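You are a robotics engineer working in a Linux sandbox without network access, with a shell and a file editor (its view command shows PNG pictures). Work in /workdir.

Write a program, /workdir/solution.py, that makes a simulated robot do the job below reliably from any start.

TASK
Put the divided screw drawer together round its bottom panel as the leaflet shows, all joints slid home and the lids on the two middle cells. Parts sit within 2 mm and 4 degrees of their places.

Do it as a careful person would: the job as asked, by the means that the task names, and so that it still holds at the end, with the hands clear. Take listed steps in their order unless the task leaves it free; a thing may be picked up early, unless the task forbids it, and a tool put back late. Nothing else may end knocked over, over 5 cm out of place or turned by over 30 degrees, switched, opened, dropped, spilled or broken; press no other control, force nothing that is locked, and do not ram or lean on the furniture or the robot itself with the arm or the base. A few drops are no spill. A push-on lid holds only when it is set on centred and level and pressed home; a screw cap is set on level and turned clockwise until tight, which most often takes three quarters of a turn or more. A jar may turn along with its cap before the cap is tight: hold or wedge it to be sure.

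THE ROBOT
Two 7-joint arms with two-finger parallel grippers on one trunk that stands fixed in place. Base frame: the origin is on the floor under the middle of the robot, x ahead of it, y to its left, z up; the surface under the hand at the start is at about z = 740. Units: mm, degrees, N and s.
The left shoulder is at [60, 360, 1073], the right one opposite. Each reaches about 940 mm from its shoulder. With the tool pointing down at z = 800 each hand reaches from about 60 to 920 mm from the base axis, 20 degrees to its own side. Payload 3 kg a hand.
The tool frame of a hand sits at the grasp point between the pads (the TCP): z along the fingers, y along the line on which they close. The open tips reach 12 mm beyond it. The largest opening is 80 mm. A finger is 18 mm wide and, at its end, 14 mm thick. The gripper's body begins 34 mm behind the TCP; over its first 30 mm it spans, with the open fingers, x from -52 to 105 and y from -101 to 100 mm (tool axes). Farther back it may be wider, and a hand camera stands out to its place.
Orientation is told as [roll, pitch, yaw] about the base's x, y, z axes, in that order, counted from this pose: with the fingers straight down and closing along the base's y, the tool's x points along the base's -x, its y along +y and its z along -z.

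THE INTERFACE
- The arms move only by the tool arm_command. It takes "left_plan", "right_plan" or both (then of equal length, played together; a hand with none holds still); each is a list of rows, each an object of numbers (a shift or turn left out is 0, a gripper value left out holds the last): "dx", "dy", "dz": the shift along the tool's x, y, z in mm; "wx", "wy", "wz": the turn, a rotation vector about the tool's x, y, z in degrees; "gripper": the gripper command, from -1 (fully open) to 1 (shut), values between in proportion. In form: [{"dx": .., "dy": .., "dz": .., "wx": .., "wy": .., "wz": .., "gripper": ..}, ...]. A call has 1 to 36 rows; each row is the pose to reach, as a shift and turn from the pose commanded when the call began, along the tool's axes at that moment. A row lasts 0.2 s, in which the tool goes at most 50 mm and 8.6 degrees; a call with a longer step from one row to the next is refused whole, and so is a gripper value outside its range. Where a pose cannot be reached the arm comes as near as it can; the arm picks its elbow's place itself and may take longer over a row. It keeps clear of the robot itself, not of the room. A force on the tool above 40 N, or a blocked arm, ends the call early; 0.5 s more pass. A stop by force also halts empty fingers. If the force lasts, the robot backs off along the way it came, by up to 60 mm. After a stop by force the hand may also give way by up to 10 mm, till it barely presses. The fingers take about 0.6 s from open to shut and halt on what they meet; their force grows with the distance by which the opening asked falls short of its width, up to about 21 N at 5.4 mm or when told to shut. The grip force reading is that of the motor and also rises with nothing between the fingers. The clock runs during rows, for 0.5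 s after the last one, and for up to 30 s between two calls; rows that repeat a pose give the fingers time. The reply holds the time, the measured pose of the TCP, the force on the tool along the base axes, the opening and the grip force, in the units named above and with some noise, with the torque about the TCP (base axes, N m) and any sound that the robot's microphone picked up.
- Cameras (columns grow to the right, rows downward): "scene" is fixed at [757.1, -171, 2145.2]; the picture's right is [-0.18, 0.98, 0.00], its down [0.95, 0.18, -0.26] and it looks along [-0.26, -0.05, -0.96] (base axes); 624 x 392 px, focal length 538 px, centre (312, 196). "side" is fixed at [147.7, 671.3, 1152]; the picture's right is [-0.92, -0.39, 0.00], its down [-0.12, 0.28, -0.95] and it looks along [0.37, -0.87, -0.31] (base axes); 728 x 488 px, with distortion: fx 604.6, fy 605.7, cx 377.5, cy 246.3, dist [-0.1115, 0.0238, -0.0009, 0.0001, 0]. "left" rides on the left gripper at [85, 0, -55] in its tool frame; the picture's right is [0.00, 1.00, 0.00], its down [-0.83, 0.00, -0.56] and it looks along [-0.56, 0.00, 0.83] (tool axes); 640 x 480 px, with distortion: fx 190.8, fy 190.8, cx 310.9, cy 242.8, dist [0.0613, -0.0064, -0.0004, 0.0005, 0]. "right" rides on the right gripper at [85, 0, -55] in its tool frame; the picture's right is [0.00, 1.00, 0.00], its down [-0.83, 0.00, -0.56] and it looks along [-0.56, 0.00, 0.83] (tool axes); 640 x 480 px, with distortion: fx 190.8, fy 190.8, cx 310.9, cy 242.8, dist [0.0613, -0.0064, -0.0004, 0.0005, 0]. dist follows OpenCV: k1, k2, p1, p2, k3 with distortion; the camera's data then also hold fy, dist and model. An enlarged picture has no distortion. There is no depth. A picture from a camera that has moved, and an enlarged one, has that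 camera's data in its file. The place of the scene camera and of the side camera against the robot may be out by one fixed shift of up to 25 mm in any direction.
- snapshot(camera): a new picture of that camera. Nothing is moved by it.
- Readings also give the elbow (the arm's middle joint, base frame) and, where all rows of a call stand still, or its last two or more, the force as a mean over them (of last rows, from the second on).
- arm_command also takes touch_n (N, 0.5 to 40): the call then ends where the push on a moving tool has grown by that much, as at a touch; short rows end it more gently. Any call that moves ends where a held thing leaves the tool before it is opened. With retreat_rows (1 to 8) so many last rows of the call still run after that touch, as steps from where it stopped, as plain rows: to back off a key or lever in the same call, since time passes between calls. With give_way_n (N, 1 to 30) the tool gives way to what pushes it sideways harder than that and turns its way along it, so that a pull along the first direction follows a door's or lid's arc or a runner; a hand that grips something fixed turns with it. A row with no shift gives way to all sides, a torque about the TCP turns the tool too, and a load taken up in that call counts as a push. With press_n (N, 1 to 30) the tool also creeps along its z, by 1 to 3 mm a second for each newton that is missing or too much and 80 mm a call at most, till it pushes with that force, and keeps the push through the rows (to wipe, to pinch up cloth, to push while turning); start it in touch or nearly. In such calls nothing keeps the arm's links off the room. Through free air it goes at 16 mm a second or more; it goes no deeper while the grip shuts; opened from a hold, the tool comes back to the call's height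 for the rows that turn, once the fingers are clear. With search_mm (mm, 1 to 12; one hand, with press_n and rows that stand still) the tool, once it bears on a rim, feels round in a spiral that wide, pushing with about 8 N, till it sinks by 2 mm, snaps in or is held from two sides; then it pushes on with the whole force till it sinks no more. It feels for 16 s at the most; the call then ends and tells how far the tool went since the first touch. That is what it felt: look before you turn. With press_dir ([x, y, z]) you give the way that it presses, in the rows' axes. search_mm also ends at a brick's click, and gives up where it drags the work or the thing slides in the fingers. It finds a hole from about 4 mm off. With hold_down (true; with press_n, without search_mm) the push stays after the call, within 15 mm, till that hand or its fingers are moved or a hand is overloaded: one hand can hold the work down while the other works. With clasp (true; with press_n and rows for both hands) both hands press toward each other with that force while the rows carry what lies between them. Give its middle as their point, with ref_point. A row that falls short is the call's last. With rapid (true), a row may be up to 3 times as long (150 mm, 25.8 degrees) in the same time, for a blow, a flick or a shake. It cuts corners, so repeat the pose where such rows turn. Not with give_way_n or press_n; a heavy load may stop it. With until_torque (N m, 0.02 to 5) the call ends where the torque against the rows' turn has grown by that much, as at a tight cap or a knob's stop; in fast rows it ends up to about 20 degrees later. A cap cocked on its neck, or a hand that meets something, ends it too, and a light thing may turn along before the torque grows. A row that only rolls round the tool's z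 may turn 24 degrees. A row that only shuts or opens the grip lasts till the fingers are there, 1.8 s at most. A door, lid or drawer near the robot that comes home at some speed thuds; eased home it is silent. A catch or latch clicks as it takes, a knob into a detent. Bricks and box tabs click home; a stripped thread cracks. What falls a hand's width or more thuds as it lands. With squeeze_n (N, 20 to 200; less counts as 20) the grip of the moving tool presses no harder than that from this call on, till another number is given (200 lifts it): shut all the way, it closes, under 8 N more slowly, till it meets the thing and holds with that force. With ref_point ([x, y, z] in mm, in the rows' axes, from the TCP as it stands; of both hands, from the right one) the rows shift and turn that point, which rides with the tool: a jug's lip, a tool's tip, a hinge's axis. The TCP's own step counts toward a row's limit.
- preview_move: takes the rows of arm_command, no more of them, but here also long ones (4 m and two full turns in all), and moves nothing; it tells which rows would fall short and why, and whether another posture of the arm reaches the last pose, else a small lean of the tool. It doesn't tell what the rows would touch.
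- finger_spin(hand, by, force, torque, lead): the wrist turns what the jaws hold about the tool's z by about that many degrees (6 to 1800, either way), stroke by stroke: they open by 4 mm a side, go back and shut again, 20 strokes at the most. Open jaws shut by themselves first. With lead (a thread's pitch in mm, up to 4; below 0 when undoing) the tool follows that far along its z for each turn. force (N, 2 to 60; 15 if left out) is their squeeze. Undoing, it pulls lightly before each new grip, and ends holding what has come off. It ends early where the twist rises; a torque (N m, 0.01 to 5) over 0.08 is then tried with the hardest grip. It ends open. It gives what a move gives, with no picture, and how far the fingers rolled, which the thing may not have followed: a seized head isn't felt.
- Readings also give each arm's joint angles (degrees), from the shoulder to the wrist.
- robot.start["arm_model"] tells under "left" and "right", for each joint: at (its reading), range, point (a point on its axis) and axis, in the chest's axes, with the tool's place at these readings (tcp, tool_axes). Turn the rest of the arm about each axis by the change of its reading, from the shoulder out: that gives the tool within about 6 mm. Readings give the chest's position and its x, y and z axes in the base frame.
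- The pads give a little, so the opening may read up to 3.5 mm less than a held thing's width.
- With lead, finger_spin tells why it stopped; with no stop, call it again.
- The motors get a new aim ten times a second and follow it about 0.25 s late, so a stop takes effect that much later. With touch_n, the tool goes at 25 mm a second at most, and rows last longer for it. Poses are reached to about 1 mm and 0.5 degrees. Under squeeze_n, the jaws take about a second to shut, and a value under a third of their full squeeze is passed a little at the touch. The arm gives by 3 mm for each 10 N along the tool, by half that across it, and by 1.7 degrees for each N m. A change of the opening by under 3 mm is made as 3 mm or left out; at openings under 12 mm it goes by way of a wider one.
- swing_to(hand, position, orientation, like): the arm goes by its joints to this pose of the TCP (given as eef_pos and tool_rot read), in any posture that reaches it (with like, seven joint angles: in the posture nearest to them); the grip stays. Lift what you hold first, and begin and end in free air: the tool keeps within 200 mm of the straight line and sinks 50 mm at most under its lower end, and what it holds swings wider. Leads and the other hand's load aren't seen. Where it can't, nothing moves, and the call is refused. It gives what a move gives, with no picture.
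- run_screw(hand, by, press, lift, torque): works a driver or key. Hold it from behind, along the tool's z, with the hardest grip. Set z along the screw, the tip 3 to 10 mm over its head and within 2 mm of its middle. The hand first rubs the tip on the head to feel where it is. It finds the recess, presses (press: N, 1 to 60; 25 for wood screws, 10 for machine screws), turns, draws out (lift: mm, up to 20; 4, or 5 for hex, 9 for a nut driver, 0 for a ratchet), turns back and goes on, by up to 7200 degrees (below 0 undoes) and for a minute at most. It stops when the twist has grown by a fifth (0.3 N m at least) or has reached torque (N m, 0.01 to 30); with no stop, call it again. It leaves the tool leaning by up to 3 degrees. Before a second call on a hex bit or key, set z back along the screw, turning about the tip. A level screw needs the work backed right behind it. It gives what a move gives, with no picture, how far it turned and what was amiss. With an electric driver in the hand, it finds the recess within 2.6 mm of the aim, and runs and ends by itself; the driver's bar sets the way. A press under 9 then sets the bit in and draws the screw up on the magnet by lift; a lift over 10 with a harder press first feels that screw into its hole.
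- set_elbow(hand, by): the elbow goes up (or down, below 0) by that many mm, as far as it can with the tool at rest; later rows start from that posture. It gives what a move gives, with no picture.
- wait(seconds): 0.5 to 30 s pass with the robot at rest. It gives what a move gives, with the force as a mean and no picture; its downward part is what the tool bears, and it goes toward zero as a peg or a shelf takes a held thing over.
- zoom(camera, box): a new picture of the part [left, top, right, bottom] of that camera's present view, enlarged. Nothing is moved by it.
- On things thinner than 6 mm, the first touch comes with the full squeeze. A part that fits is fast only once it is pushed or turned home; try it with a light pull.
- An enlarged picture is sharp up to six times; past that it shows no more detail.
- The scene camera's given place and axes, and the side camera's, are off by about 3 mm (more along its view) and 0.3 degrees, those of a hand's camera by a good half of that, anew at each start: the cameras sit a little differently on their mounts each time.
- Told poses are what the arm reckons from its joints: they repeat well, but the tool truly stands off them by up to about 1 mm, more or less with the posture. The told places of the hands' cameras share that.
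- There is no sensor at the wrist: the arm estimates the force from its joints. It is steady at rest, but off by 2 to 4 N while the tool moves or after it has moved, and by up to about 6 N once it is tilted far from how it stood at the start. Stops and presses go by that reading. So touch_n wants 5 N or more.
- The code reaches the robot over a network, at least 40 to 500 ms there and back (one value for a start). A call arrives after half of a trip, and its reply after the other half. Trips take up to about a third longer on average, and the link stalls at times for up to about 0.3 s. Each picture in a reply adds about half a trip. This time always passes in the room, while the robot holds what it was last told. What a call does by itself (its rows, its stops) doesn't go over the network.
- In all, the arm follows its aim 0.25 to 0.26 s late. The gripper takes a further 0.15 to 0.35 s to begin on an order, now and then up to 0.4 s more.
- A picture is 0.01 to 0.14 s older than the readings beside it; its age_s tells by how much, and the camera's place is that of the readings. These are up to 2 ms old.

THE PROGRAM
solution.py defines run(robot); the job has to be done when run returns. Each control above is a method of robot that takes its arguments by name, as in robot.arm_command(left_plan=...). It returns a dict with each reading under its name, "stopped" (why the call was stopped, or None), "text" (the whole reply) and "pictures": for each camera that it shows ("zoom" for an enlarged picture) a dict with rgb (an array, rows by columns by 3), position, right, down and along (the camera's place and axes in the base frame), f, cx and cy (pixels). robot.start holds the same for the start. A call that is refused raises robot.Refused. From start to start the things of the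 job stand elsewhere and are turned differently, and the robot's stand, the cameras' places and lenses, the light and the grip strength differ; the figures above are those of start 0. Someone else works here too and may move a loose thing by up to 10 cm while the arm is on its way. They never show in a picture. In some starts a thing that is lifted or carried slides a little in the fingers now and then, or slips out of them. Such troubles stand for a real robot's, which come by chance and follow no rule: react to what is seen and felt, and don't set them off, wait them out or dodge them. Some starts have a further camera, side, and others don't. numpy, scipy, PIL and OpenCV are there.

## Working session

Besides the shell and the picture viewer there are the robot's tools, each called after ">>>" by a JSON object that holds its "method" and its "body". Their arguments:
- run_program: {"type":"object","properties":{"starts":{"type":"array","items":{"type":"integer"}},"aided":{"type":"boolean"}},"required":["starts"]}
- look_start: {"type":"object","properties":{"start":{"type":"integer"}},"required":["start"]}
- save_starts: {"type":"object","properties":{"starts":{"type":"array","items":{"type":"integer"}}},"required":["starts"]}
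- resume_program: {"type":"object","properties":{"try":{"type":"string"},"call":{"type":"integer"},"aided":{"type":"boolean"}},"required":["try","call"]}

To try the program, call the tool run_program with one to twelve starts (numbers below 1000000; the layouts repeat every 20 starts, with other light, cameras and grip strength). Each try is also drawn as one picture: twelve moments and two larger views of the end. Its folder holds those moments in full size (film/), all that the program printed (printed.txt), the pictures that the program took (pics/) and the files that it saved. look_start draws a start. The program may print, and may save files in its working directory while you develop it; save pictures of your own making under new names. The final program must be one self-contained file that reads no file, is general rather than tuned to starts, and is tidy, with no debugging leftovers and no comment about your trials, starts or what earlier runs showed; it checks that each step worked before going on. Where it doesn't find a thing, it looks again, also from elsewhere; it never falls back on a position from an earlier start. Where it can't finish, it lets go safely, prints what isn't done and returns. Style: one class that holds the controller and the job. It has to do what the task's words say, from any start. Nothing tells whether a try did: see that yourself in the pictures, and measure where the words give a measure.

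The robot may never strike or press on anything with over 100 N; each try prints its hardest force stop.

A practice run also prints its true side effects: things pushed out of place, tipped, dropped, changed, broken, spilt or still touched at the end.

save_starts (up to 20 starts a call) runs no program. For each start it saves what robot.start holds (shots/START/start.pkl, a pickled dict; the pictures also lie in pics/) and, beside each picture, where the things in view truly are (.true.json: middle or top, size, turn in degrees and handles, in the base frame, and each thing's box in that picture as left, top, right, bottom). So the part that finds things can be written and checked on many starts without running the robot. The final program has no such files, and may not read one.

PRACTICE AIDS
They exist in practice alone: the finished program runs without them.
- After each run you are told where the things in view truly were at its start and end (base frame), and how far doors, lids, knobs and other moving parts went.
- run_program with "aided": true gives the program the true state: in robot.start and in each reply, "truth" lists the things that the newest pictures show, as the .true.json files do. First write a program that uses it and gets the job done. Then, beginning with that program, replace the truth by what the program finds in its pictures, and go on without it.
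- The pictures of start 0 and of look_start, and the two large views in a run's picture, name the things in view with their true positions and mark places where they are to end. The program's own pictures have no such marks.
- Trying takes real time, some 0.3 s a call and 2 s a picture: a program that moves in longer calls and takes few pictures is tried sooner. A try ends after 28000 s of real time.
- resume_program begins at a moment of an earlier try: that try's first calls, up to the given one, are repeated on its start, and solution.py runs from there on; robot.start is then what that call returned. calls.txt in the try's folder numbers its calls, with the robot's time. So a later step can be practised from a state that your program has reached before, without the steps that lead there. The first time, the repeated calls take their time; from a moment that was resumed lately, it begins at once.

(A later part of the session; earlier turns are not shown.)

View /workdir/pics/a.png

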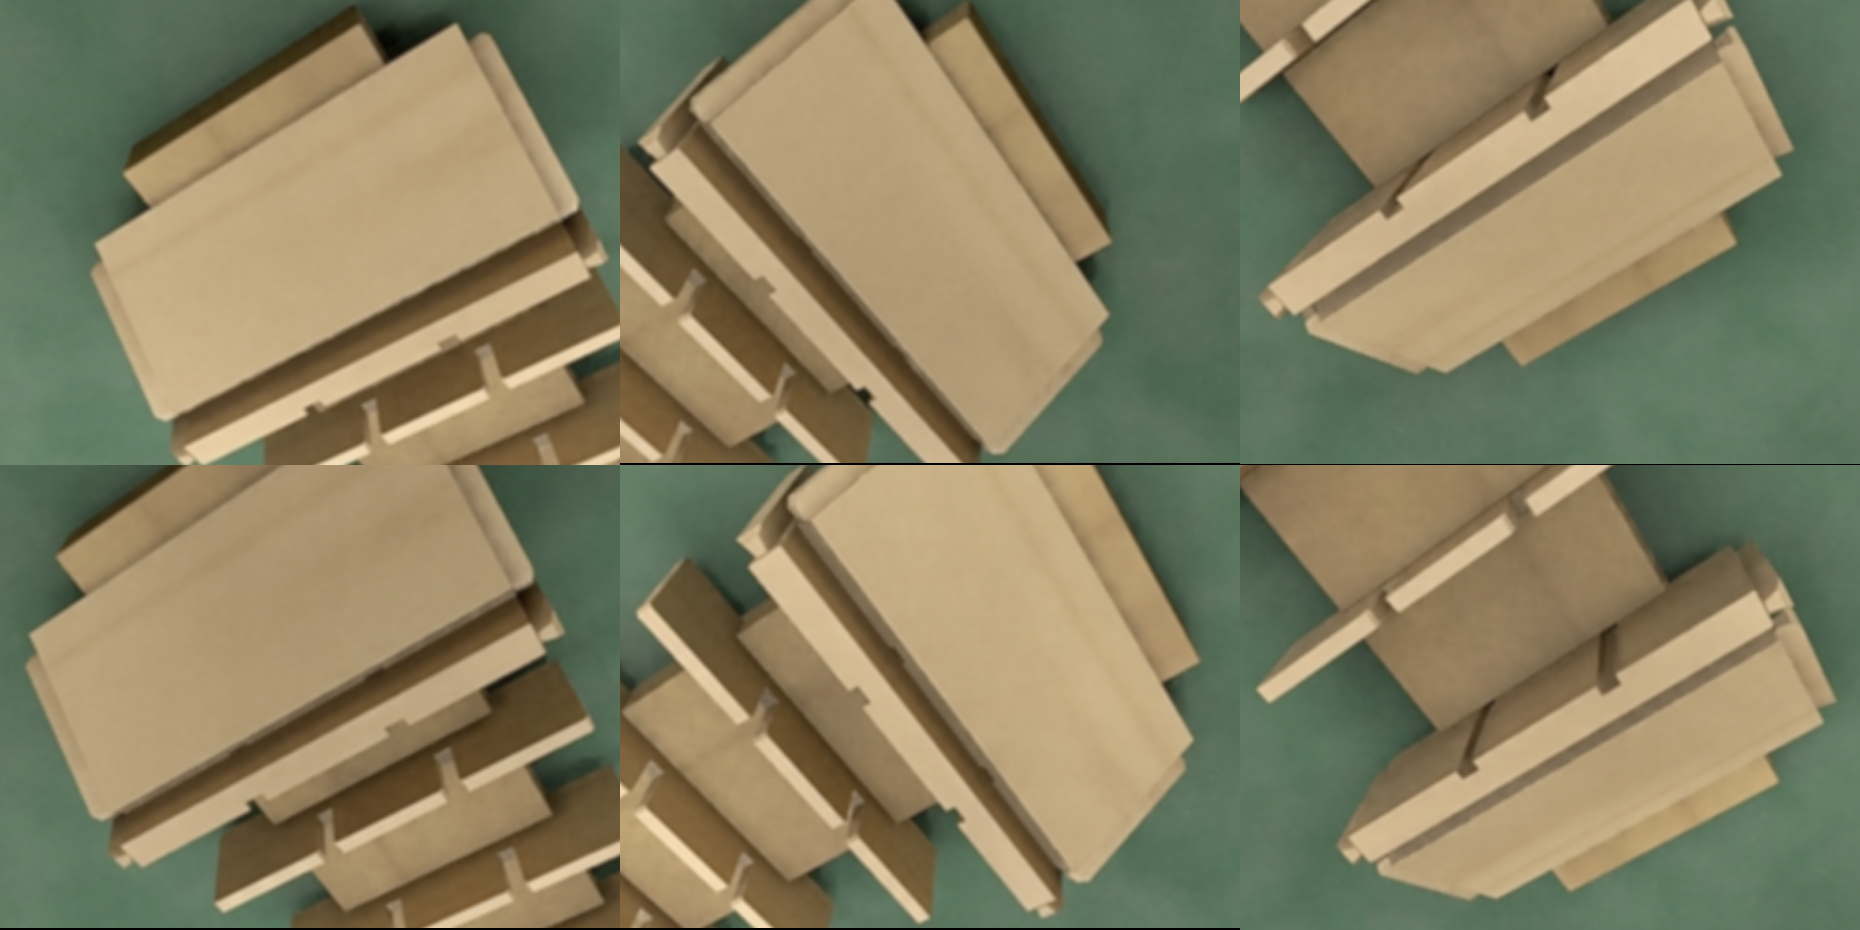

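```bash
cd /workdir && wc -l dev/src/*.py && cat dev/src/a_geometry.py
```

```text
   240 dev/src/a_geometry.py
   453 dev/src/b_vision.py
   446 dev/src/c_plan.py
   837 dev/src/d_job.py
  1976 total
"""Puts the divided screw drawer together round its bottom panel.

All lengths are in mm and all angles in degrees. A pose is a 4 x 4 matrix. A board's own frame lies in its
middle: x along it, y through it towards the inside of the drawer, z up.
"""
from contextlib import suppress
from functools import cache
from itertools import permutations, product
from types import SimpleNamespace as Record

import cv2
import numpy as np
from scipy.spatial.transform import Rotation

TABLE = 740.0
SHOULDER = {"left": np.array([60.0, 360.0]), "right": np.array([60.0, -360.0])}
OTHER = {"left": "right", "right": "left"}


# ---------------------------------------------------------------- poses

def pose(x=0.0, y=0.0, z=0.0, yaw=0.0, pitch=0.0, roll=0.0):
    T = np.eye(4)
    T[:3, :3] = Rotation.from_euler("xyz", [roll, pitch, yaw], degrees=True).as_matrix()
    T[:3, 3] = x, y, z
    return T


DOWN = pose(pitch=180)


def to_pose(step):
    """The pose of a shift and a rotation vector."""
    T = pose(*step[:3])
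    T[:3, :3] = Rotation.from_rotvec(np.array(step[3:], float), degrees=True).as_matrix()
    return T


def to_step(T):
    return np.r_[T[:3, 3], Rotation.from_matrix(T[:3, :3]).as_rotvec(degrees=True)]


def inv(T):
    return np.linalg.inv(T)


def adjoint(T):
    """Carries a small step from the frame T into the frame in which T is given."""
    R = T[:3, :3]
    return np.block([[R, np.radians(np.cross(T[:3, 3], R.T).T)], [0 * R, R]])


def apply(T, points):
    return np.asarray(points, float) @ T[:3, :3].T + T[:3, 3]


def unit(v):
    return v / (np.linalg.norm(v, axis=-1, keepdims=True) + 1e-12)


def wrap(angle, period=360.0):
    return (angle + period / 2) % period - period / 2


def yaw_of(T):
    return np.degrees(np.arctan2(T[1, 0], T[0, 0]))


def tilt_of(T):
    return np.degrees(np.arccos(np.clip(T[2, 2], -1, 1)))


def levelled(T, z=None):
    return pose(T[0, 3], T[1, 3], T[2, 3] if z is None else z, yaw_of(T))


def raised(T, by):
    return pose(z=by) @ T


# ---------------------------------------------------------------- the parts' shapes

ROUNDING = 0.5


def prism_edges(outline, axis, low, high):
    """Convex edges of a counter-clockwise outline drawn out along an axis: both ends and both faces' normals."""
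    def lift(q, h):
        return np.insert(np.asarray(q, float), axis, h)

    ring = np.array(outline, float)
    way = unit(np.roll(ring, -1, 0) - ring)
    out = np.c_[way[:, 1], -way[:, 0]]
    edges = []
    for i, q in enumerate(ring):
        nxt = ring[(i + 1) % len(ring)]
        for h, sign in ((low, -1), (high, 1)):
            edges.append((lift(q, h), lift(nxt, h), lift((0, 0), sign), lift(out[i], 0)))
        if way[i - 1] @ out[i] > 0.3:
            edges.append((lift(q, low), lift(q, high), lift(out[i - 1], 0), lift(out[i], 0)))
    return edges


def notched(half_x, half_y, notches=()):
    """A rectangle with notches (middle, mouth, floor, depth) in its +y side."""
    ring = [(-half_x, -half_y), (half_x, -half_y), (half_x, half_y)]
    for x, mouth, floor, depth in sorted(notches, reverse=True):
        ring += [(x + mouth / 2, half_y), (x + floor / 2, half_y - depth),
                 (x - floor / 2, half_y - depth), (x - mouth / 2, half_y)]
    return ring + [(-half_x, half_y)]


def slotted(half_x, xs):
    """A divider's profile: chamfered corners, and slots from the upper edge to the middle."""
    end, flat = half_x, half_x - 1.3
    ring = [(-end, -21.7), (-flat, -23), (flat, -23), (end, -21.7), (end, 21.7), (flat, 23)]
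    for x in sorted(xs, reverse=True):
        ring += [(x + 4.4, 23), (x + 3.4, 22), (x + 3.4, 0), (x - 3.4, 0), (x - 3.4, 22), (x - 4.4, 23)]
    return np.array(ring + [(-flat, 23), (-end, 21.7)])


def make_shape(size, edges, solids=None, blur=0.15):
    """Points a millimetre apart on the edges, with their directions and faces, and boxes that hide things.
    The blur is how far from its edge a step in colour may show."""
    rows = []
    for a, b, n1, n2 in edges:
        length = np.linalg.norm(b - a)
        for s in np.linspace(0.8, length - 0.8, int(length)) if length > 2.5 else ():
            rows.append((a + (b - a) * s / length - ROUNDING * (n1 + n2) / (1 + n1 @ n2), (b - a) / length, n1, n2))
    points, along, n1, n2 = np.array(rows).transpose(1, 0, 2)
    half = np.array(size, float) / 2
    corners = np.array(list(product((-1, 1), repeat=3))) * half
    solids = [np.array(s, float) for s in solids or [(-half, half)]]
    return Record(half=half, corners=corners, points=points, along=along, n1=n1, n2=n2, solids=solids, blur=blur)


def make_shapes():
    def dados(*xs):
        return [(x, 6.8, 6.8, 3.4) for x in xs]

    def block(x, y, z):
        return make_shape((x, y, z), prism_edges(notched(x / 2, y / 2), 2, -z / 2, z / 2))

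    sockets = [(x, 7.7, 10.7, 7.3) for x in (-109, 109)]
    wall = make_shape((254, 16, 72), prism_edges(notched(127, 8, dados(-53, 0, 53) + sockets), 2, -36, 36))
    tongue = np.array([(76, -3.25), (83, -4.7), (83, 4.7), (76, 3.25)])
    side = make_shape((166, 12, 72), prism_edges(notched(76, 6, dados(-26.5, 26.5)), 2, -36, 36)
                      + prism_edges(tongue, 2, -27, 33) + prism_edges(-tongue, 2, -27, 33),
                      [((-76, -6, -36), (76, 6, 36)), ((-83, -3.3, -27), (83, 3.3, 33))])
    short = make_shape((159, 6, 46), prism_edges(slotted(79.5, (-26.5, 26.5)), 1, -3, 3))
    long = make_shape((212, 6, 46), prism_edges(-slotted(106, (-53, 0, 53)), 1, -3, 3))
    knob = 7.1 * np.exp(2j * np.pi * np.arange(12) / 12)
    lid = make_shape((52, 52, 25), prism_edges(notched(25.7, 25.7), 2, -5.5, -1.5)
                     + prism_edges(notched(23, 23), 2, -12.5, -5.5)
                     + [edge for k, edge in enumerate(prism_edges(np.c_[knob.real, knob.imag], 2, -2, 12.5)) if k % 3 < 2],
                     [((-25.7, -25.7, -5.5), (25.7, 25.7, -1.5)), ((-23, -23, -12.5), (23, 23, -5)),
                      ((-5.5, -5.5, -2), (5.5, 5.5, 12.5))], blur=0.35)
    return {"front": wall, "back": wall, "side": side, "short": short, "long": long, "lid": lid,
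            "panel": block(215, 162, 6), "stand4": block(100, 224, 24), "stand5": block(100, 282, 24)}


SHAPES = make_shapes()

# What the stands hold: kind, place across the stand, turn.
RACKS = {"stand4": [("long", -87, 0), ("long", -29, 0), ("front", 29, 0), ("back", 87, 180)],
         "stand5": [("short", -116, 0), ("short", -58, 0), ("short", 0, 0), ("side", 58, 180), ("side", 116, 180)]}
SLOT_FLOOR = 8.0


def thing(kind, T):
    return Record(kind=kind, shape=SHAPES[kind], T=T)


def rack(kind):
    """A stand at the origin with its boards."""
    return [thing(kind, pose(z=TABLE + 12))] + [
        thing(k, pose(0, y, TABLE + SLOT_FLOOR + SHAPES[k].half[2], turn)) for k, y, turn in RACKS[kind]]


def without(items, excluded):
    return [item for item in items if not any(item is other for other in excluded)]


def bottom_of(t):
    return apply(t.T, t.shape.corners)[:, 2].min()


def solids_of(things):
    return [(t.T, s) for t in things for s in t.shape.solids]


def hand_outline(tool, gap):
    """Boxes that cover what a hand's camera sees of its own hand."""
    g = gap / 2
    boxes = [((-55, -110, -100), (26, 110, -31))]
    for lo, hi in (((-11, g - 0.5, -13), (11, g + 16, 14)), ((-12, g + 3, -24), (12, g + 30, 2)),
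                   ((-14, g + 6, -40), (14, g + 42, -12))):
        boxes += [(lo, hi), ((lo[0], -hi[1], lo[2]), (hi[0], -lo[1], hi[2]))]
    return [(tool, np.array(b, float)) for b in boxes]


def border(lo, hi, z, spacing=10.0):
    """Points round a level rectangle."""
    xs, ys = (np.linspace(a, b, int(np.ceil((b - a) / spacing)) + 1) for a, b in zip(lo, hi))
    return np.array([(x, y, z) for x in xs for y in ys if x in xs[[0, -1]] or y in ys[[0, -1]]])


@cache
def hand_points(gap):
    """Points on the underside of a hand, in the tool's frame: its bar, its two cameras and its fingers."""
    fingers = [(x, side * (gap / 2 + y), z) for x, side in product((-9, 9), (-1, 1))
               for y, z in ((0, 12), (7, 12), (14, 12), (15, -9), (29, -24))]
    return np.concatenate([border((-21, -102), (21, 102), -34, 14), border((-53, -19), (-28, 19), -41, 14),
                           border((70, -14), (108, 14), -41, 14), fingers,
                           list(product((-32, 32), (-102, 102), (-85,)))])


def hand_boxes(gap):
    """Boxes round a hand and the way that it comes. They leave out the last 4 mm of the fingertips, which may touch."""
    boxes = [((-22, -102, -200), (22, 102, -34)), ((-33, -102, -200), (33, 102, -60)), ((-54, -20, -200), (108, 20, -41))]
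    for width, front in ((14, 8), (22, -9), (30, -16)):
        boxes += [((-9, y, -200), (9, y + width, front)) for y in (gap / 2, -gap / 2 - width)]
    return np.array(boxes)


def separation(frames, boxes, solids):
    """For each frame, how far at least its boxes are from the solids; below zero where they overlap."""
    least = np.full(len(frames), np.inf)
    for T, solid in solids:
        local = inv(T @ pose(*solid.mean(0))) @ frames
        own = local[:, :3, :3].transpose(0, 2, 1)
        crossed = np.cross(own[:, :, None], np.eye(3)).reshape(-1, 9, 3) + 1e-6
        axes = unit(np.concatenate([0 * own + np.eye(3), own, crossed], 1)).transpose(0, 2, 1)
        middles = np.mean(boxes, axis=-2) @ own + local[:, None, :3, 3]
        spans = np.ptp(solid, axis=0)[None] @ np.abs(axes) + np.ptp(boxes, axis=-2) @ np.abs(own @ axes)
        least = np.minimum(least, (np.abs(middles @ axes) - spans / 2).max(2).min(1))
    return least


TABLE_TOP = np.eye(4), np.array([(-2000, -2000, 0), (2000, 2000, TABLE)])
```

```bash
cd /workdir && cat dev/src/c_plan.py
```

```text
# ---------------------------------------------------------------- the leaflet

def leaflet():
    """The steps in their order. A step's place is given in the panel's frame; each of its joints is a point and a
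    direction in which the part has to agree with one that is already there."""
    X, Y = (1, 0), (0, 1)
    steps = []

    def add(name, kind, x, y, z, yaw, joints):
        steps.append(Record(name=name, kind=kind, place=pose(x, y, z - 3, yaw), joints=joints))

    def both(*ends):
        return [(owner, point, way) for owner, point in ends for way in (X, Y)]

    add("front", "front", 0, -84.5, 36, 0, both(("panel", (-107, -81)), ("panel", (107, -81))))
    for name, s in (("left side", -1), ("right side", 1)):
        add(name, "side", 109 * s, 0, 36, 90 * s, both(("front", (109 * s, -80))) + [("front", (109 * s, 80), X)])
    add("back", "back", 0, 84.5, 36, 180, both(("left side", (-109, 80)), ("right side", (109, 80))))
    for i in (-1, 0, 1):
        add(f"short divider {i + 2}", "short", 53 * i, 0, 29, 90,
            both(("front", (53 * i, -78)), ("back", (53 * i, 78))))
    for i, y in enumerate((-26.5, 26.5)):
        add(f"long divider {i + 1}", "long", 0, y, 29, 0, both(("left side", (-105, y)), ("right side", (105, y))))
    for i, x in enumerate((-26.5, 26.5)):
        add(f"lid {i + 1}", "lid", x, 0, 57.5, 0,
            [(f"short divider {i + 1 + k}", (x, y), X) for k in (0, 1) for y in (-20, 20)]
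            + [(f"long divider {1 + k}", (x + dx, 0), Y) for k in (0, 1) for dx in (-20, 20)])
    return steps


STEPS = leaflet()
PLACES = {"panel": np.eye(4), **{step.name: step.place for step in STEPS}}
THICKNESS = {"front": 16, "back": 16, "side": 12, "short": 6, "long": 6, "lid": 13}
SYMMETRY = {"short": 180, "long": 180, "panel": 180, "lid": 90}

# Where the fingers take a part, in its own frame: along it and above its middle.
GRIPS = {"front": (0, 26), "back": (0, 26), "side": (10, 26), "short": (10, 17), "long": (34, 17), "lid": (0, 12)}

# How far above its place a part is when its joints first meet, and when the last of them has begun.
ENTRY = {"front": (7, 7), "back": (72, 69), "side": (72, 63), "short": (66, 66), "long": (66, 66), "lid": (7, 7)}
WALLS = "front", "left side", "right side", "back"

# A little to the safe side of edges that have no lead-in, along and through the part.
BIAS = {"front": (0, -0.6), "back": (0, -0.3), "left side": (-0.3, 0), "right side": (0.3, 0)}

# Where to try next when a part does not go in: along it, through it and turned.
ACROSS = [(0, y, yaw) for y, yaw in ((0, 0), (0, 0), (0.45, 0), (-0.45, 0), (0, 0.3), (0, -0.3), (0.8, 0), (-0.8, 0))]
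TRIES = {"front": [(0, 0, 0)], "side": ACROSS, "short": ACROSS, "long": ACROSS,
         "back": [(x, y, 0) for y in (0, -0.5) for x in (0, 0.45, -0.45, 0)],
         "lid": [(0, 0, 0)] * 2 + [(r * np.cos(a), r * np.sin(a), 0) for r in (0.6, 1.1) for a in np.arange(6) * 2.1 + r]}

# How closely a part is lined up: through it, and how many times that along it.
SLACK = {"front": (0.3, 1.2), "back": (0.3, 1.2), "side": (0.3, 1.2), "short": (0.2, 2), "long": (0.2, 1.6), "lid": (0.3, 1)}


def place_of(kind):
    return next(step.place for step in STEPS if step.kind == kind)


def joint_target(step, built):
    """The pose that best meets the step's joints as the built parts really stand."""
    frames = {name: levelled(built[name].T @ inv(PLACES[name]), TABLE + 3) for name, _, _ in step.joints}
    frame = frames[step.joints[0][0]]
    rows, gaps = [], []
    for name, (x, y), (u, v) in step.joints:
        there = apply(inv(frame) @ frames[name], (x, y, 0))
        rows.append((u, v, np.radians(x * v - y * u)))
        gaps.append((there[0] - x) * u + (there[1] - y) * v)
    shift = np.linalg.lstsq(np.array(rows, float), np.array(gaps), rcond=None)[0]
    return frame @ pose(shift[0], shift[1], 0, shift[2]) @ step.place, np.abs(np.array(rows) @ shift - gaps).max()


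def end_errors(part, place):
    """Where the two ends of the part's underside are, seen from where they should be."""
    x, _, z = part.shape.half
    ends = np.array([(-x, 0, -z), (x, 0, -z)])
    return apply(inv(place) @ part.T, ends) - ends


def gaping(errors):
    """By how much the front and the back stand farther apart than they should."""
    return -(errors["front"][:, 1] + errors["back"][::-1, 1]).min()


# ---------------------------------------------------------------- reach

REACH = 310.0, 785.0
WRIST_MIDDLE = {"left": -45.0, "right": 45.0}
WRIST_RANGE = 164.0
PARK = {"left": pose(400, 560, 1060) @ DOWN, "right": pose(400, -600, 1060) @ DOWN}

# Where the hands look from: first the whole mat, then the same from other sides.
SURVEYS = ([("left", 420, 240, 1080, 0), ("left", 560, 20, 1080, 0),
            ("right", 560, -260, 1080, 0), ("right", 420, -520, 1080, 0)],
           [("right", 620, -520, 1040, 70), ("right", 400, -200, 1000, 0),
            ("left", 400, 0, 1000, 0), ("left", 620, 240, 1040, -70)])


def heading(tool):
    """The tool's turn about the vertical, and the lean that remains."""
    x, y, z, w = Rotation.from_matrix((tool @ DOWN)[:3, :3]).as_quat()
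    yaw = np.degrees(2 * np.arctan2(z, w))
    return yaw, to_step(pose(yaw=-yaw) @ tool @ DOWN)[3:]


def bearing(hand, tool):
    x, y = tool[:2, 3] - SHOULDER[hand]
    return np.degrees(np.arctan2(y, x))


def wrist_turn(hand, tool):
    """How far the last joint is from the middle of its range."""
    return wrap(heading(tool)[0] - bearing(hand, tool) - WRIST_MIDDLE[hand])


def stretch(hand, tool):
    """The level distance from the shoulder to the wrist."""
    return np.linalg.norm(apply(tool, (0, 0, -200))[:2] - SHOULDER[hand])


def comfortable(hand, tool):
    return abs(wrist_turn(hand, tool)) < WRIST_RANGE - 12 and REACH[0] - 25 < stretch(hand, tool) < REACH[1]


def within_reach(hand, point, margin=20.0):
    """The point, drawn towards the shoulder or pushed from it as far as the arm needs."""
    out = np.asarray(point[:2]) - SHOULDER[hand]
    return SHOULDER[hand] + unit(out) * np.clip(np.linalg.norm(out), REACH[0] + 2 * margin, REACH[1] - margin)


def straight(hand, start, end, shift, turn):
    """Poses on the straight way between two tool poses; the wrist turns the way that its range allows."""
    yaws = [wrist_turn(hand, T) + bearing(hand, T) + WRIST_MIDDLE[hand] for T in (start, end)]
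    if abs(wrap(yaws[1] - yaws[0])) < 12:
        yaws[1] = yaws[0] + wrap(yaws[1] - yaws[0])
    a, b = (np.r_[T[:3, 3], yaw, heading(T)[1]] for T, yaw in zip((start, end), yaws))
    count = int(np.ceil(max(np.linalg.norm(b[:3] - a[:3]) / shift, np.linalg.norm(b[3:] - a[3:]) / turn, 0.5)))
    return [pose(*q[:4]) @ to_pose(np.r_[0, 0, 0, q[4:]]) @ DOWN for q in np.linspace(a, b, count + 1)[1:]]


@cache
def grips_for(kind):
    """The ways to hold a part, each with its cost: the part's pose in the tool's frame."""
    along, up = GRIPS[kind]
    if kind == "lid":
        return [(2 * lean + flip % 90, inv(pose(0, 0, up + lean / 10, flip, lean) @ DOWN))
                for flip in range(0, 360, 45) for lean in (0, 15, 28)]
    return [(3 * abs(aside), inv(pose(yaw=flip) @ pose(-along - aside, 0, up) @ DOWN))
            for flip in (0, 180) for aside in ((0, 45) if kind == "long" else (0, 25))]


def carries(part, end, heights):
    """The hands and grips that can take the part to a pose, each with a cost for its discomfort."""
    options, kind = [], part.kind
    fingers = hand_points(THICKNESS[kind] + 16)
    for cost, grip in grips_for(kind):
        taking = part.T @ inv(grip)
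        if not above(heights, apply(taking, fingers)):
            continue
        for hand, turn in product(SHOULDER, range(0, 360, SYMMETRY.get(kind, 360))):
            tools = taking, end @ pose(yaw=turn) @ inv(grip)
            spans = np.array([stretch(hand, T) for T in tools])
            strain = np.maximum(REACH[0] - spans, 0).sum() + 3 * np.maximum(spans - REACH[1], 0).sum()
            if strain < 55:
                twist = [abs(wrist_turn(hand, T)) for T in tools]
                if max(twist) < WRIST_RANGE - 6:
                    comfort = cost + 4 * strain + max(twist) + 0.2 * sum(twist) + 0.4 * spans.sum()
                    options.append(Record(cost=comfort, hand=hand, part=part, grip=grip, turn=turn, tools=tools))
    return options


# ---------------------------------------------------------------- room to build

def spread_out(sites, points):
    """The points as they lie for each site (x, y, yaw)."""
    turn = np.exp(1j * np.radians(sites[:, 2:]))
    flat = (points[:, 0] + 1j * points[:, 1]) * turn + sites[:, :1] + 1j * sites[:, 1:2]
    return np.stack([flat.real, flat.imag, np.broadcast_to(points[:, 2], flat.shape)], -1)


def site_of(T):
    return np.array([T[0, 3], T[1, 3], yaw_of(T)])


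PUSH_COST = 100.0
RELAY_COST = 250.0


def site_costs(sites, ground, mat, things):
    """How unfit each site is for building. It needs room round the drawer and round the hands at its walls, and
    every board's place has to lie within reach, best that of a hand that can also fetch the board."""
    outline = border((-127, -92.5), (127, 92.5), TABLE + 1)
    hands = [apply(raised(PLACES[name], TABLE + 3) @ pose(0, 0, 26, flip) @ DOWN, hand_points(26))
             for name in WALLS for flip in (0, 180)]
    costs = np.where(mat[map_cells(spread_out(sites, outline))].all(1), 0.0, np.inf)
    for step in STEPS:
        spans = np.linalg.norm(spread_out(sites, step.place[None, :3, 3])[..., :2] - list(SHOULDER.values()), axis=2)
        excess = np.maximum(np.maximum(REACH[0] + 30 - spans, spans - REACH[1] + 30), 0)
        strain = np.where(excess < 45, excess ** 2 / 20, np.inf)
        parts = [t for t in things if t.kind == step.kind]
        for t in parts:
            remote = np.linalg.norm(t.T[:2, 3] - list(SHOULDER.values()), axis=1) > REACH[1]
            costs += (strain + RELAY_COST * remote).min(1) / len(parts)
    for margin, penalty in ((5, np.inf), (12, 50), (20, 30)):
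        heights = height_map(ground, [t for t in things if t.kind != "front"], margin)
        for points in [outline] + hands:
            live = np.nonzero(np.isfinite(costs))[0]
            costs[live[~above(heights, spread_out(sites[live], points))]] += penalty / (1 if points is outline else 8)
    return costs


def line_of_force(depth, width, bend):
    """How far aside from its middle the panel has to be pushed to turn by `bend` degrees a millimetre."""
    x, y = np.array(list(product((-depth, depth), (-width, width)))).T
    vx, vy = unit(np.c_[1 - np.radians(bend) * y, np.radians(bend) * x]).T
    return (y * vx - x * vy).mean() / vx.mean()


@cache
def ways_to_push():
    """Pushes with the open fingertips on an edge of the panel, in the panel's frame. The panel runs square to
    that edge, on a curve whose line of force passes between the fingers or through one of them."""
    ways = []
    for side, share in product(range(4), (0, -0.55, 0.55, -1, 1)):
        depth, width = SHAPES["panel"].half[[side % 2, 1 - side % 2]]
        bend = share * width / 300
        line = line_of_force(depth, width, bend)
        edge, half_turn = pose(yaw=90 * side), pose(yaw=10 * bend)
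        stances = [(25, pose(-54, line, 12, flip)) for flip in (-90, 90)]
        for (lean, flip), (cost, middle) in product(((0, 0), (0, 180), (16, 180), (30, 0)), (
                (0, np.clip(line, 53 - width, width - 53)), (25, line - 47), (25, line + 47))):
            stances.append((cost + lean / 2, pose(-lean / 10, middle, -lean / 60, 0, lean) @ pose(-9, 0, 12, flip)))
        for cost, stance in stances:
            tool = edge @ pose(-depth, 0, -1.9) @ stance @ DOWN
            ways.append(Record(tool=tool, approach=pose(*(-9 * edge[:3, 0])) @ tool,
                               stride=edge @ half_turn @ pose(20) @ half_turn @ inv(edge),
                               cost=PUSH_COST + 12 * abs(share) + cost))
    return ways


def try_push(sites, way, high, low):
    """For each site and each number of strides for which a push is possible: the site's number, the hand's,
    the strides, and the site that is reached. The hand has to stay above `high` and the panel above `low`."""
    rim = border((-107.5, -81), (107.5, 81), TABLE + 3, 25)
    numbers, able, rows = np.arange(len(sites)), np.ones((len(sites), 2), bool), []
    for strides in range(8):
        tool = raised(way.tool if strides else way.approach, TABLE + 3)
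        if strides:
            sites = np.c_[spread_out(sites, way.stride[None, :3, 3])[:, 0, :2], sites[:, 2] + yaw_of(way.stride)]
        out = spread_out(sites, apply(tool, [(0, 0, -200)]))[..., :2] - list(SHOULDER.values())
        span = np.linalg.norm(out, axis=2)
        twist = sites[:, 2:] + heading(tool)[0] - np.degrees(np.arctan2(out[..., 1], out[..., 0]))
        able &= (span > REACH[0]) & (span < REACH[1] + 8) & (np.abs(wrap(twist - list(WRIST_MIDDLE.values()))) < 145)
        free = able.any(1)
        free[free] = above(high, spread_out(sites[free], apply(tool, hand_points(80))), -0.7)
        if strides:
            free[free] = above(low, spread_out(sites[free], rim))
            rows.append(np.c_[numbers, np.where(able, span, np.inf).argmin(1), np.full(len(sites), strides), sites][free])
        numbers, able, sites = numbers[free], able[free], sites[free]
    return np.concatenate(rows)


def plan_pushes(start, ground, mat, things, barred=()):
    """The pushes, if any are worth it, that bring the panel to a good site; None if there is no way.
    The first push is none of the barred ways."""
    ways = ways_to_push()
    high = height_map(ground, things, 7)
    low = np.where(mat, height_map(ground, [t for t in things if bottom_of(t) < TABLE + 7], 3), np.inf)
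    sites, costs, plans, visited = site_of(start)[None], np.zeros(1), [()], np.zeros(0)
    least, best = np.inf, None
    for depth in range(6):
        totals = costs + site_costs(sites, ground, mat, things)
        if totals.min() < least:
            least, best = totals.min(), plans[totals.argmin()]
        if least < costs.min() + PUSH_COST + 20 or depth == 5:
            break
        tried = [(n, try_push(sites, way, high, low)) for n, way in enumerate(ways) if depth or n not in barred]
        rows = np.concatenate([np.c_[np.full(len(r), n), r, costs[r[:, 0].astype(int)] + ways[n].cost + 2 * r[:, 2]]
                               for n, r in tried])
        rows = rows[np.argsort(rows[:, 7])]
        cells, first = np.unique(np.rint(np.c_[rows[:, 4:6] / 14, rows[:, 6] % 180 / 7]) @ (1e6, 1e3, 1), return_index=True)
        rows, visited = rows[first[~np.isin(cells, visited)]], np.r_[visited, cells]
        if not len(rows):
            break
        plans = [plans[parent] + ((n, hand, strides),) for n, parent, hand, strides in rows[:, :4].astype(int)]
        sites, costs = rows[:, 4:7], rows[:, 7]
    if best is None:
        return None
    pushes = []
    for n, hand, strides in best:
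        panels = np.array([start @ np.linalg.matrix_power(ways[n].stride, k) for k in range(strides + 1)])
        tools = np.array([start @ ways[n].approach, *(panels[1:] @ ways[n].tool)])
        pushes.append(Record(way=n, hand=list(SHOULDER)[hand], tools=tools, panels=panels))
        start = panels[-1]
    return pushes


def drawer_at(T):
    return [thing(step.kind, T @ step.place) for step in STEPS[:4]] + [thing("panel", T)]


def sweep(pushes):
    """The heights that the panel and the low parts of the hands take up on their way."""
    heights = np.full(MAP_SHAPE, TABLE, np.float32)
    for push in pushes:
        points = np.concatenate([apply(T, SHAPES["panel"].corners) for T in push.panels]
                                + [apply(T, hand_points(80)) for T in push.tools])
        heights[footprint(points[points[:, 2] < TABLE + 32])] = TABLE + 1
    return widened(heights, 10)


def awkwardness(T, things, ground):
    """How hard it is for the hands to bring the walls to a panel at this pose."""
    return sum(min([option.cost for t in things if t.kind == step.kind for option in carries(t, T @ step.place, ground)],
                   default=5000) for step in STEPS[:4])


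def free_spots(part, heights, mat):
    """Places on the mat where the part can stand, those with room round them and near it first."""
    room = CELL * cv2.distanceTransform((mat & (heights <= TABLE)).astype(np.uint8), cv2.DIST_L2, 5)
    sites = np.array(list(product(range(240, 860, 20), range(-800, 500, 20), range(0, 360, 45))), float)
    sites[:, 2] += yaw_of(part.T)
    half = part.shape.half
    clear = room[map_cells(spread_out(sites, border(-half[:2], half[:2], 0, 15)))].min(1)
    cost = np.linalg.norm(sites[:, :2] - part.T[:2, 3], axis=1) - 4 * np.minimum(clear, 80)
    order = np.argsort(cost + np.abs(wrap(sites[:, 2] - yaw_of(part.T))))
    return [pose(x, y, TABLE + half[2], yaw) for x, y, yaw in sites[order[clear[order] > 25]][:2400:6]]


# ---------------------------------------------------------------- getting at a fallen part

CLEARANCE = 1.5
MEETING = pose(470, 0, 1000)


@cache
def any_grips(kind):
    """The usual grips, and those that only serve to get hold of a part: by its faces from either edge, or across
    its width. With an upright one the part can be stood on its foot."""
    def grip(T, width, cost, upright, usual=False):
        return Record(T=T, width=width, cost=cost + 50 * (not usual) + 120 * (not upright), upright=upright, usual=usual)

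    grips = [grip(T, THICKNESS[kind], cost / 3, True, True) for cost, T in grips_for(kind)]
    if kind == "lid":
        return grips + [grip(inv(pose(0, 0, -10, yaw)), 52, 0, False) for yaw in range(0, 360, 90)]
    half = SHAPES[kind].half
    for x, pitch, flip in product((0, -32, 32, -64, 64, -90, 90), (0, -22, 22, -45, 45), (0, 180)):
        moment = abs(x) * half.prod() / 1e5
        if abs(x) > half[0] - 14 or moment > 24:
            continue
        holds = [(roll, GRIPS[kind][1], THICKNESS[kind], abs(pitch) / 2) for roll in (0, 180)]
        holds += [(roll, 12 + abs(pitch) / 12 - half[1] - deeper, 2 * half[2], 2 * abs(pitch) - 3 * deeper
                   + max(64 - abs(x), 0))
                  for roll, deeper in product((-90, 90), (0, 4)) if abs(pitch) < 30]
        grips += [grip(inv(pose(roll=roll) @ pose(x, 0, up, 0, pitch) @ pose(yaw=flip) @ DOWN), width,
                       cost + 2 * moment + abs(x) / 8, roll == 0) for roll, up, width, cost in holds if x or not roll]
    return grips


def with_hands(options, ground):
    """The options for each hand that can do them clear of the leaflet, the cheapest first."""
    return sorted((Record(**{**vars(option), "hand": hand, "cost": option.cost + abs(wrist_turn(hand, option.tools[0])) / 8
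                             + abs(stretch(hand, option.tools[0]) - 520) / 12})
                   for option, hand in product(options, SHOULDER)
                   if all(comfortable(hand, T) and above(ground, apply(T, hand_points(80)), -6) for T in option.tools)),
                  key=lambda option: option.cost)


def rescues(part, fixed, loose, misses):
    """The ways to take a part as it lies, with the loose things that have to go first. The fingers may come astride
    a leaning board and right it about its foot before they shut. Grips near the missed ones cost more."""
    foot = pose(0, *part.shape.corners[apply(part.T, part.shape.corners)[:, 2].argmin(), 1:])
    options = []
    for grip, turn in product(any_grips(part.kind), (0,) if part.kind == "lid" else range(-45, 46, 15)):
        righted = part.T @ foot @ pose(roll=turn) @ inv(foot)
        aligned, tool = part.T @ inv(grip.T), righted @ inv(grip.T)
        lean = tilt_of(tool @ DOWN)
        if lean < 50 and (not turn or (grip.width < 20 and abs(tool[2, 1]) < abs(aligned[2, 1]) - 0.15)):
            again = sum(np.linalg.norm((inv(grip.T) - inv(T))[:3, 3]) < 20 for T in misses)
            options.append(Record(grip=grip, righted=righted, tools=(pose(*(aligned - tool)[:3, 3]) @ tool, tool),
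                                  opening=min(grip.width + 16 + 0.55 * abs(turn), 80),
                                  cost=grip.cost + 3 * abs(turn) + 1.5 * lean + 70 * again))
    if not options:
        return []
    tools, boxes = np.array([o.tools for o in options]), np.array([hand_boxes(o.opening) for o in options])
    rooms = np.array([np.minimum(*(separation(tools[:, k], boxes, solids) for k in (0, 1)))
                      for solids in [solids_of(fixed) + [TABLE_TOP]] + [solids_of([t]) for t in loose]])
    rooms[0] = np.minimum(rooms[0], separation(tools[:, 0], boxes, solids_of([part])))
    for option, room in zip(options, rooms.T):
        option.blockers = [t for t, free in zip(loose, room[1:]) if free < CLEARANCE]
        option.cost += 200 * len(option.blockers) - 12 * room[room >= CLEARANCE].min(initial=6)
    return [option for option, room in zip(options, rooms[0]) if room >= CLEARANCE]


def handovers(giver, kind, held, gap):
    """The ways for the other hand to take the part upright: both hands lean towards each other over the mat."""
    taker, options = OTHER[giver], []
    grips = [grip for grip in any_grips(kind) if grip.upright]
    takings = np.array([held @ inv(grip.T) for grip in grips])
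    boxes = hand_boxes(THICKNESS[kind] + 18)
    rooms = separation(takings, boxes, [(np.eye(4), box) for box in hand_boxes(gap + 8)])
    rooms[separation(takings, boxes, solids_of([thing(kind, held)])) < CLEARANCE] = 0
    for grip, taking, room in zip(grips, takings, rooms):
        if room < 8:
            continue
        x, y, z = unit((0, 0, 1) - taking[:3, 2])
        between = pose(*taking[:3, 3] / 2, np.degrees(np.arctan2(y, x)), -np.degrees(np.arcsin(z)))
        for aside, spin in product((0, -25, 25), range(0, 360, 15)):
            tool = MEETING @ pose(yaw=aside - 90 * np.sign(SHOULDER[giver][1]), roll=spin) @ inv(between)
            tools = {giver: tool, taker: tool @ taking}
            lean = max(tilt_of(T @ DOWN) for T in tools.values())
            twist = max(abs(wrist_turn(hand, T)) for hand, T in tools.items()) if lean < 100 else np.inf
            if twist < 135:
                options.append(Record(grip=grip, tools=tools, cost=grip.cost + lean + twist / 3 + abs(aside) / 2 - 3 * min(room, 35)))
    return sorted(options, key=lambda option: option.cost)


def shoves(part, fixed, loose, mat):
    """Pushes with the fingertips that slide a part to where it is easier to take."""
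    box, solids, options = part.shape.solids[0], solids_of(fixed + loose), []
    for axis, end in product(range(3), (0, 1)):
        way = (1 - 2 * end) * part.T[:3, axis]
        if abs(way[2]) > 0.7:
            continue
        face = pose(*apply(part.T, np.eye(3)[axis] * box[end]), np.degrees(np.arctan2(way[1], way[0])))
        slides = np.array([face @ pose(x) @ inv(face) for x in range(0, 180, 20)])
        rooms = separation(slides @ part.T, box[None], solids)

        @cache
        def outlook(k):
            moved = thing(part.kind, slides[k] @ pose(*-12 * way) @ part.T)
            if not mat[map_cells(apply(moved.T, part.shape.corners))].all():
                return 9999
            return min([option.cost for option in rescues(moved, fixed, loose, [])], default=900 - 3 * min(rooms[k], 100))

        for lean, spin, depth in product((0, 15, 32), range(0, 360, 90), (2, 8)):
            opening = 0 if spin % 180 else 14 if axis == 0 else 50
            start = face @ pose(-8, 0, lean / 12 - depth, 0, -lean) @ pose(-14 if spin % 180 else -9, 0, 12, spin) @ DOWN
            free = separation(slides @ start, hand_boxes(opening), solids + [TABLE_TOP]) > CLEARANCE
            free &= (rooms > min(rooms[0], 0) - 2) & (separation(start[None], hand_boxes(opening), [(part.T, box)]) > 0)
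            options += [Record(grip=None, tools=(start, slides[k] @ start), opening=opening,
                               cost=200 + 12 * k + lean - depth + 30 * (not opening) + outlook(k))
                        for k in (2, 3, 4, 6, 8) if free[:k + 1].all()]
    return [option for option in options if option.cost < 9999]
```

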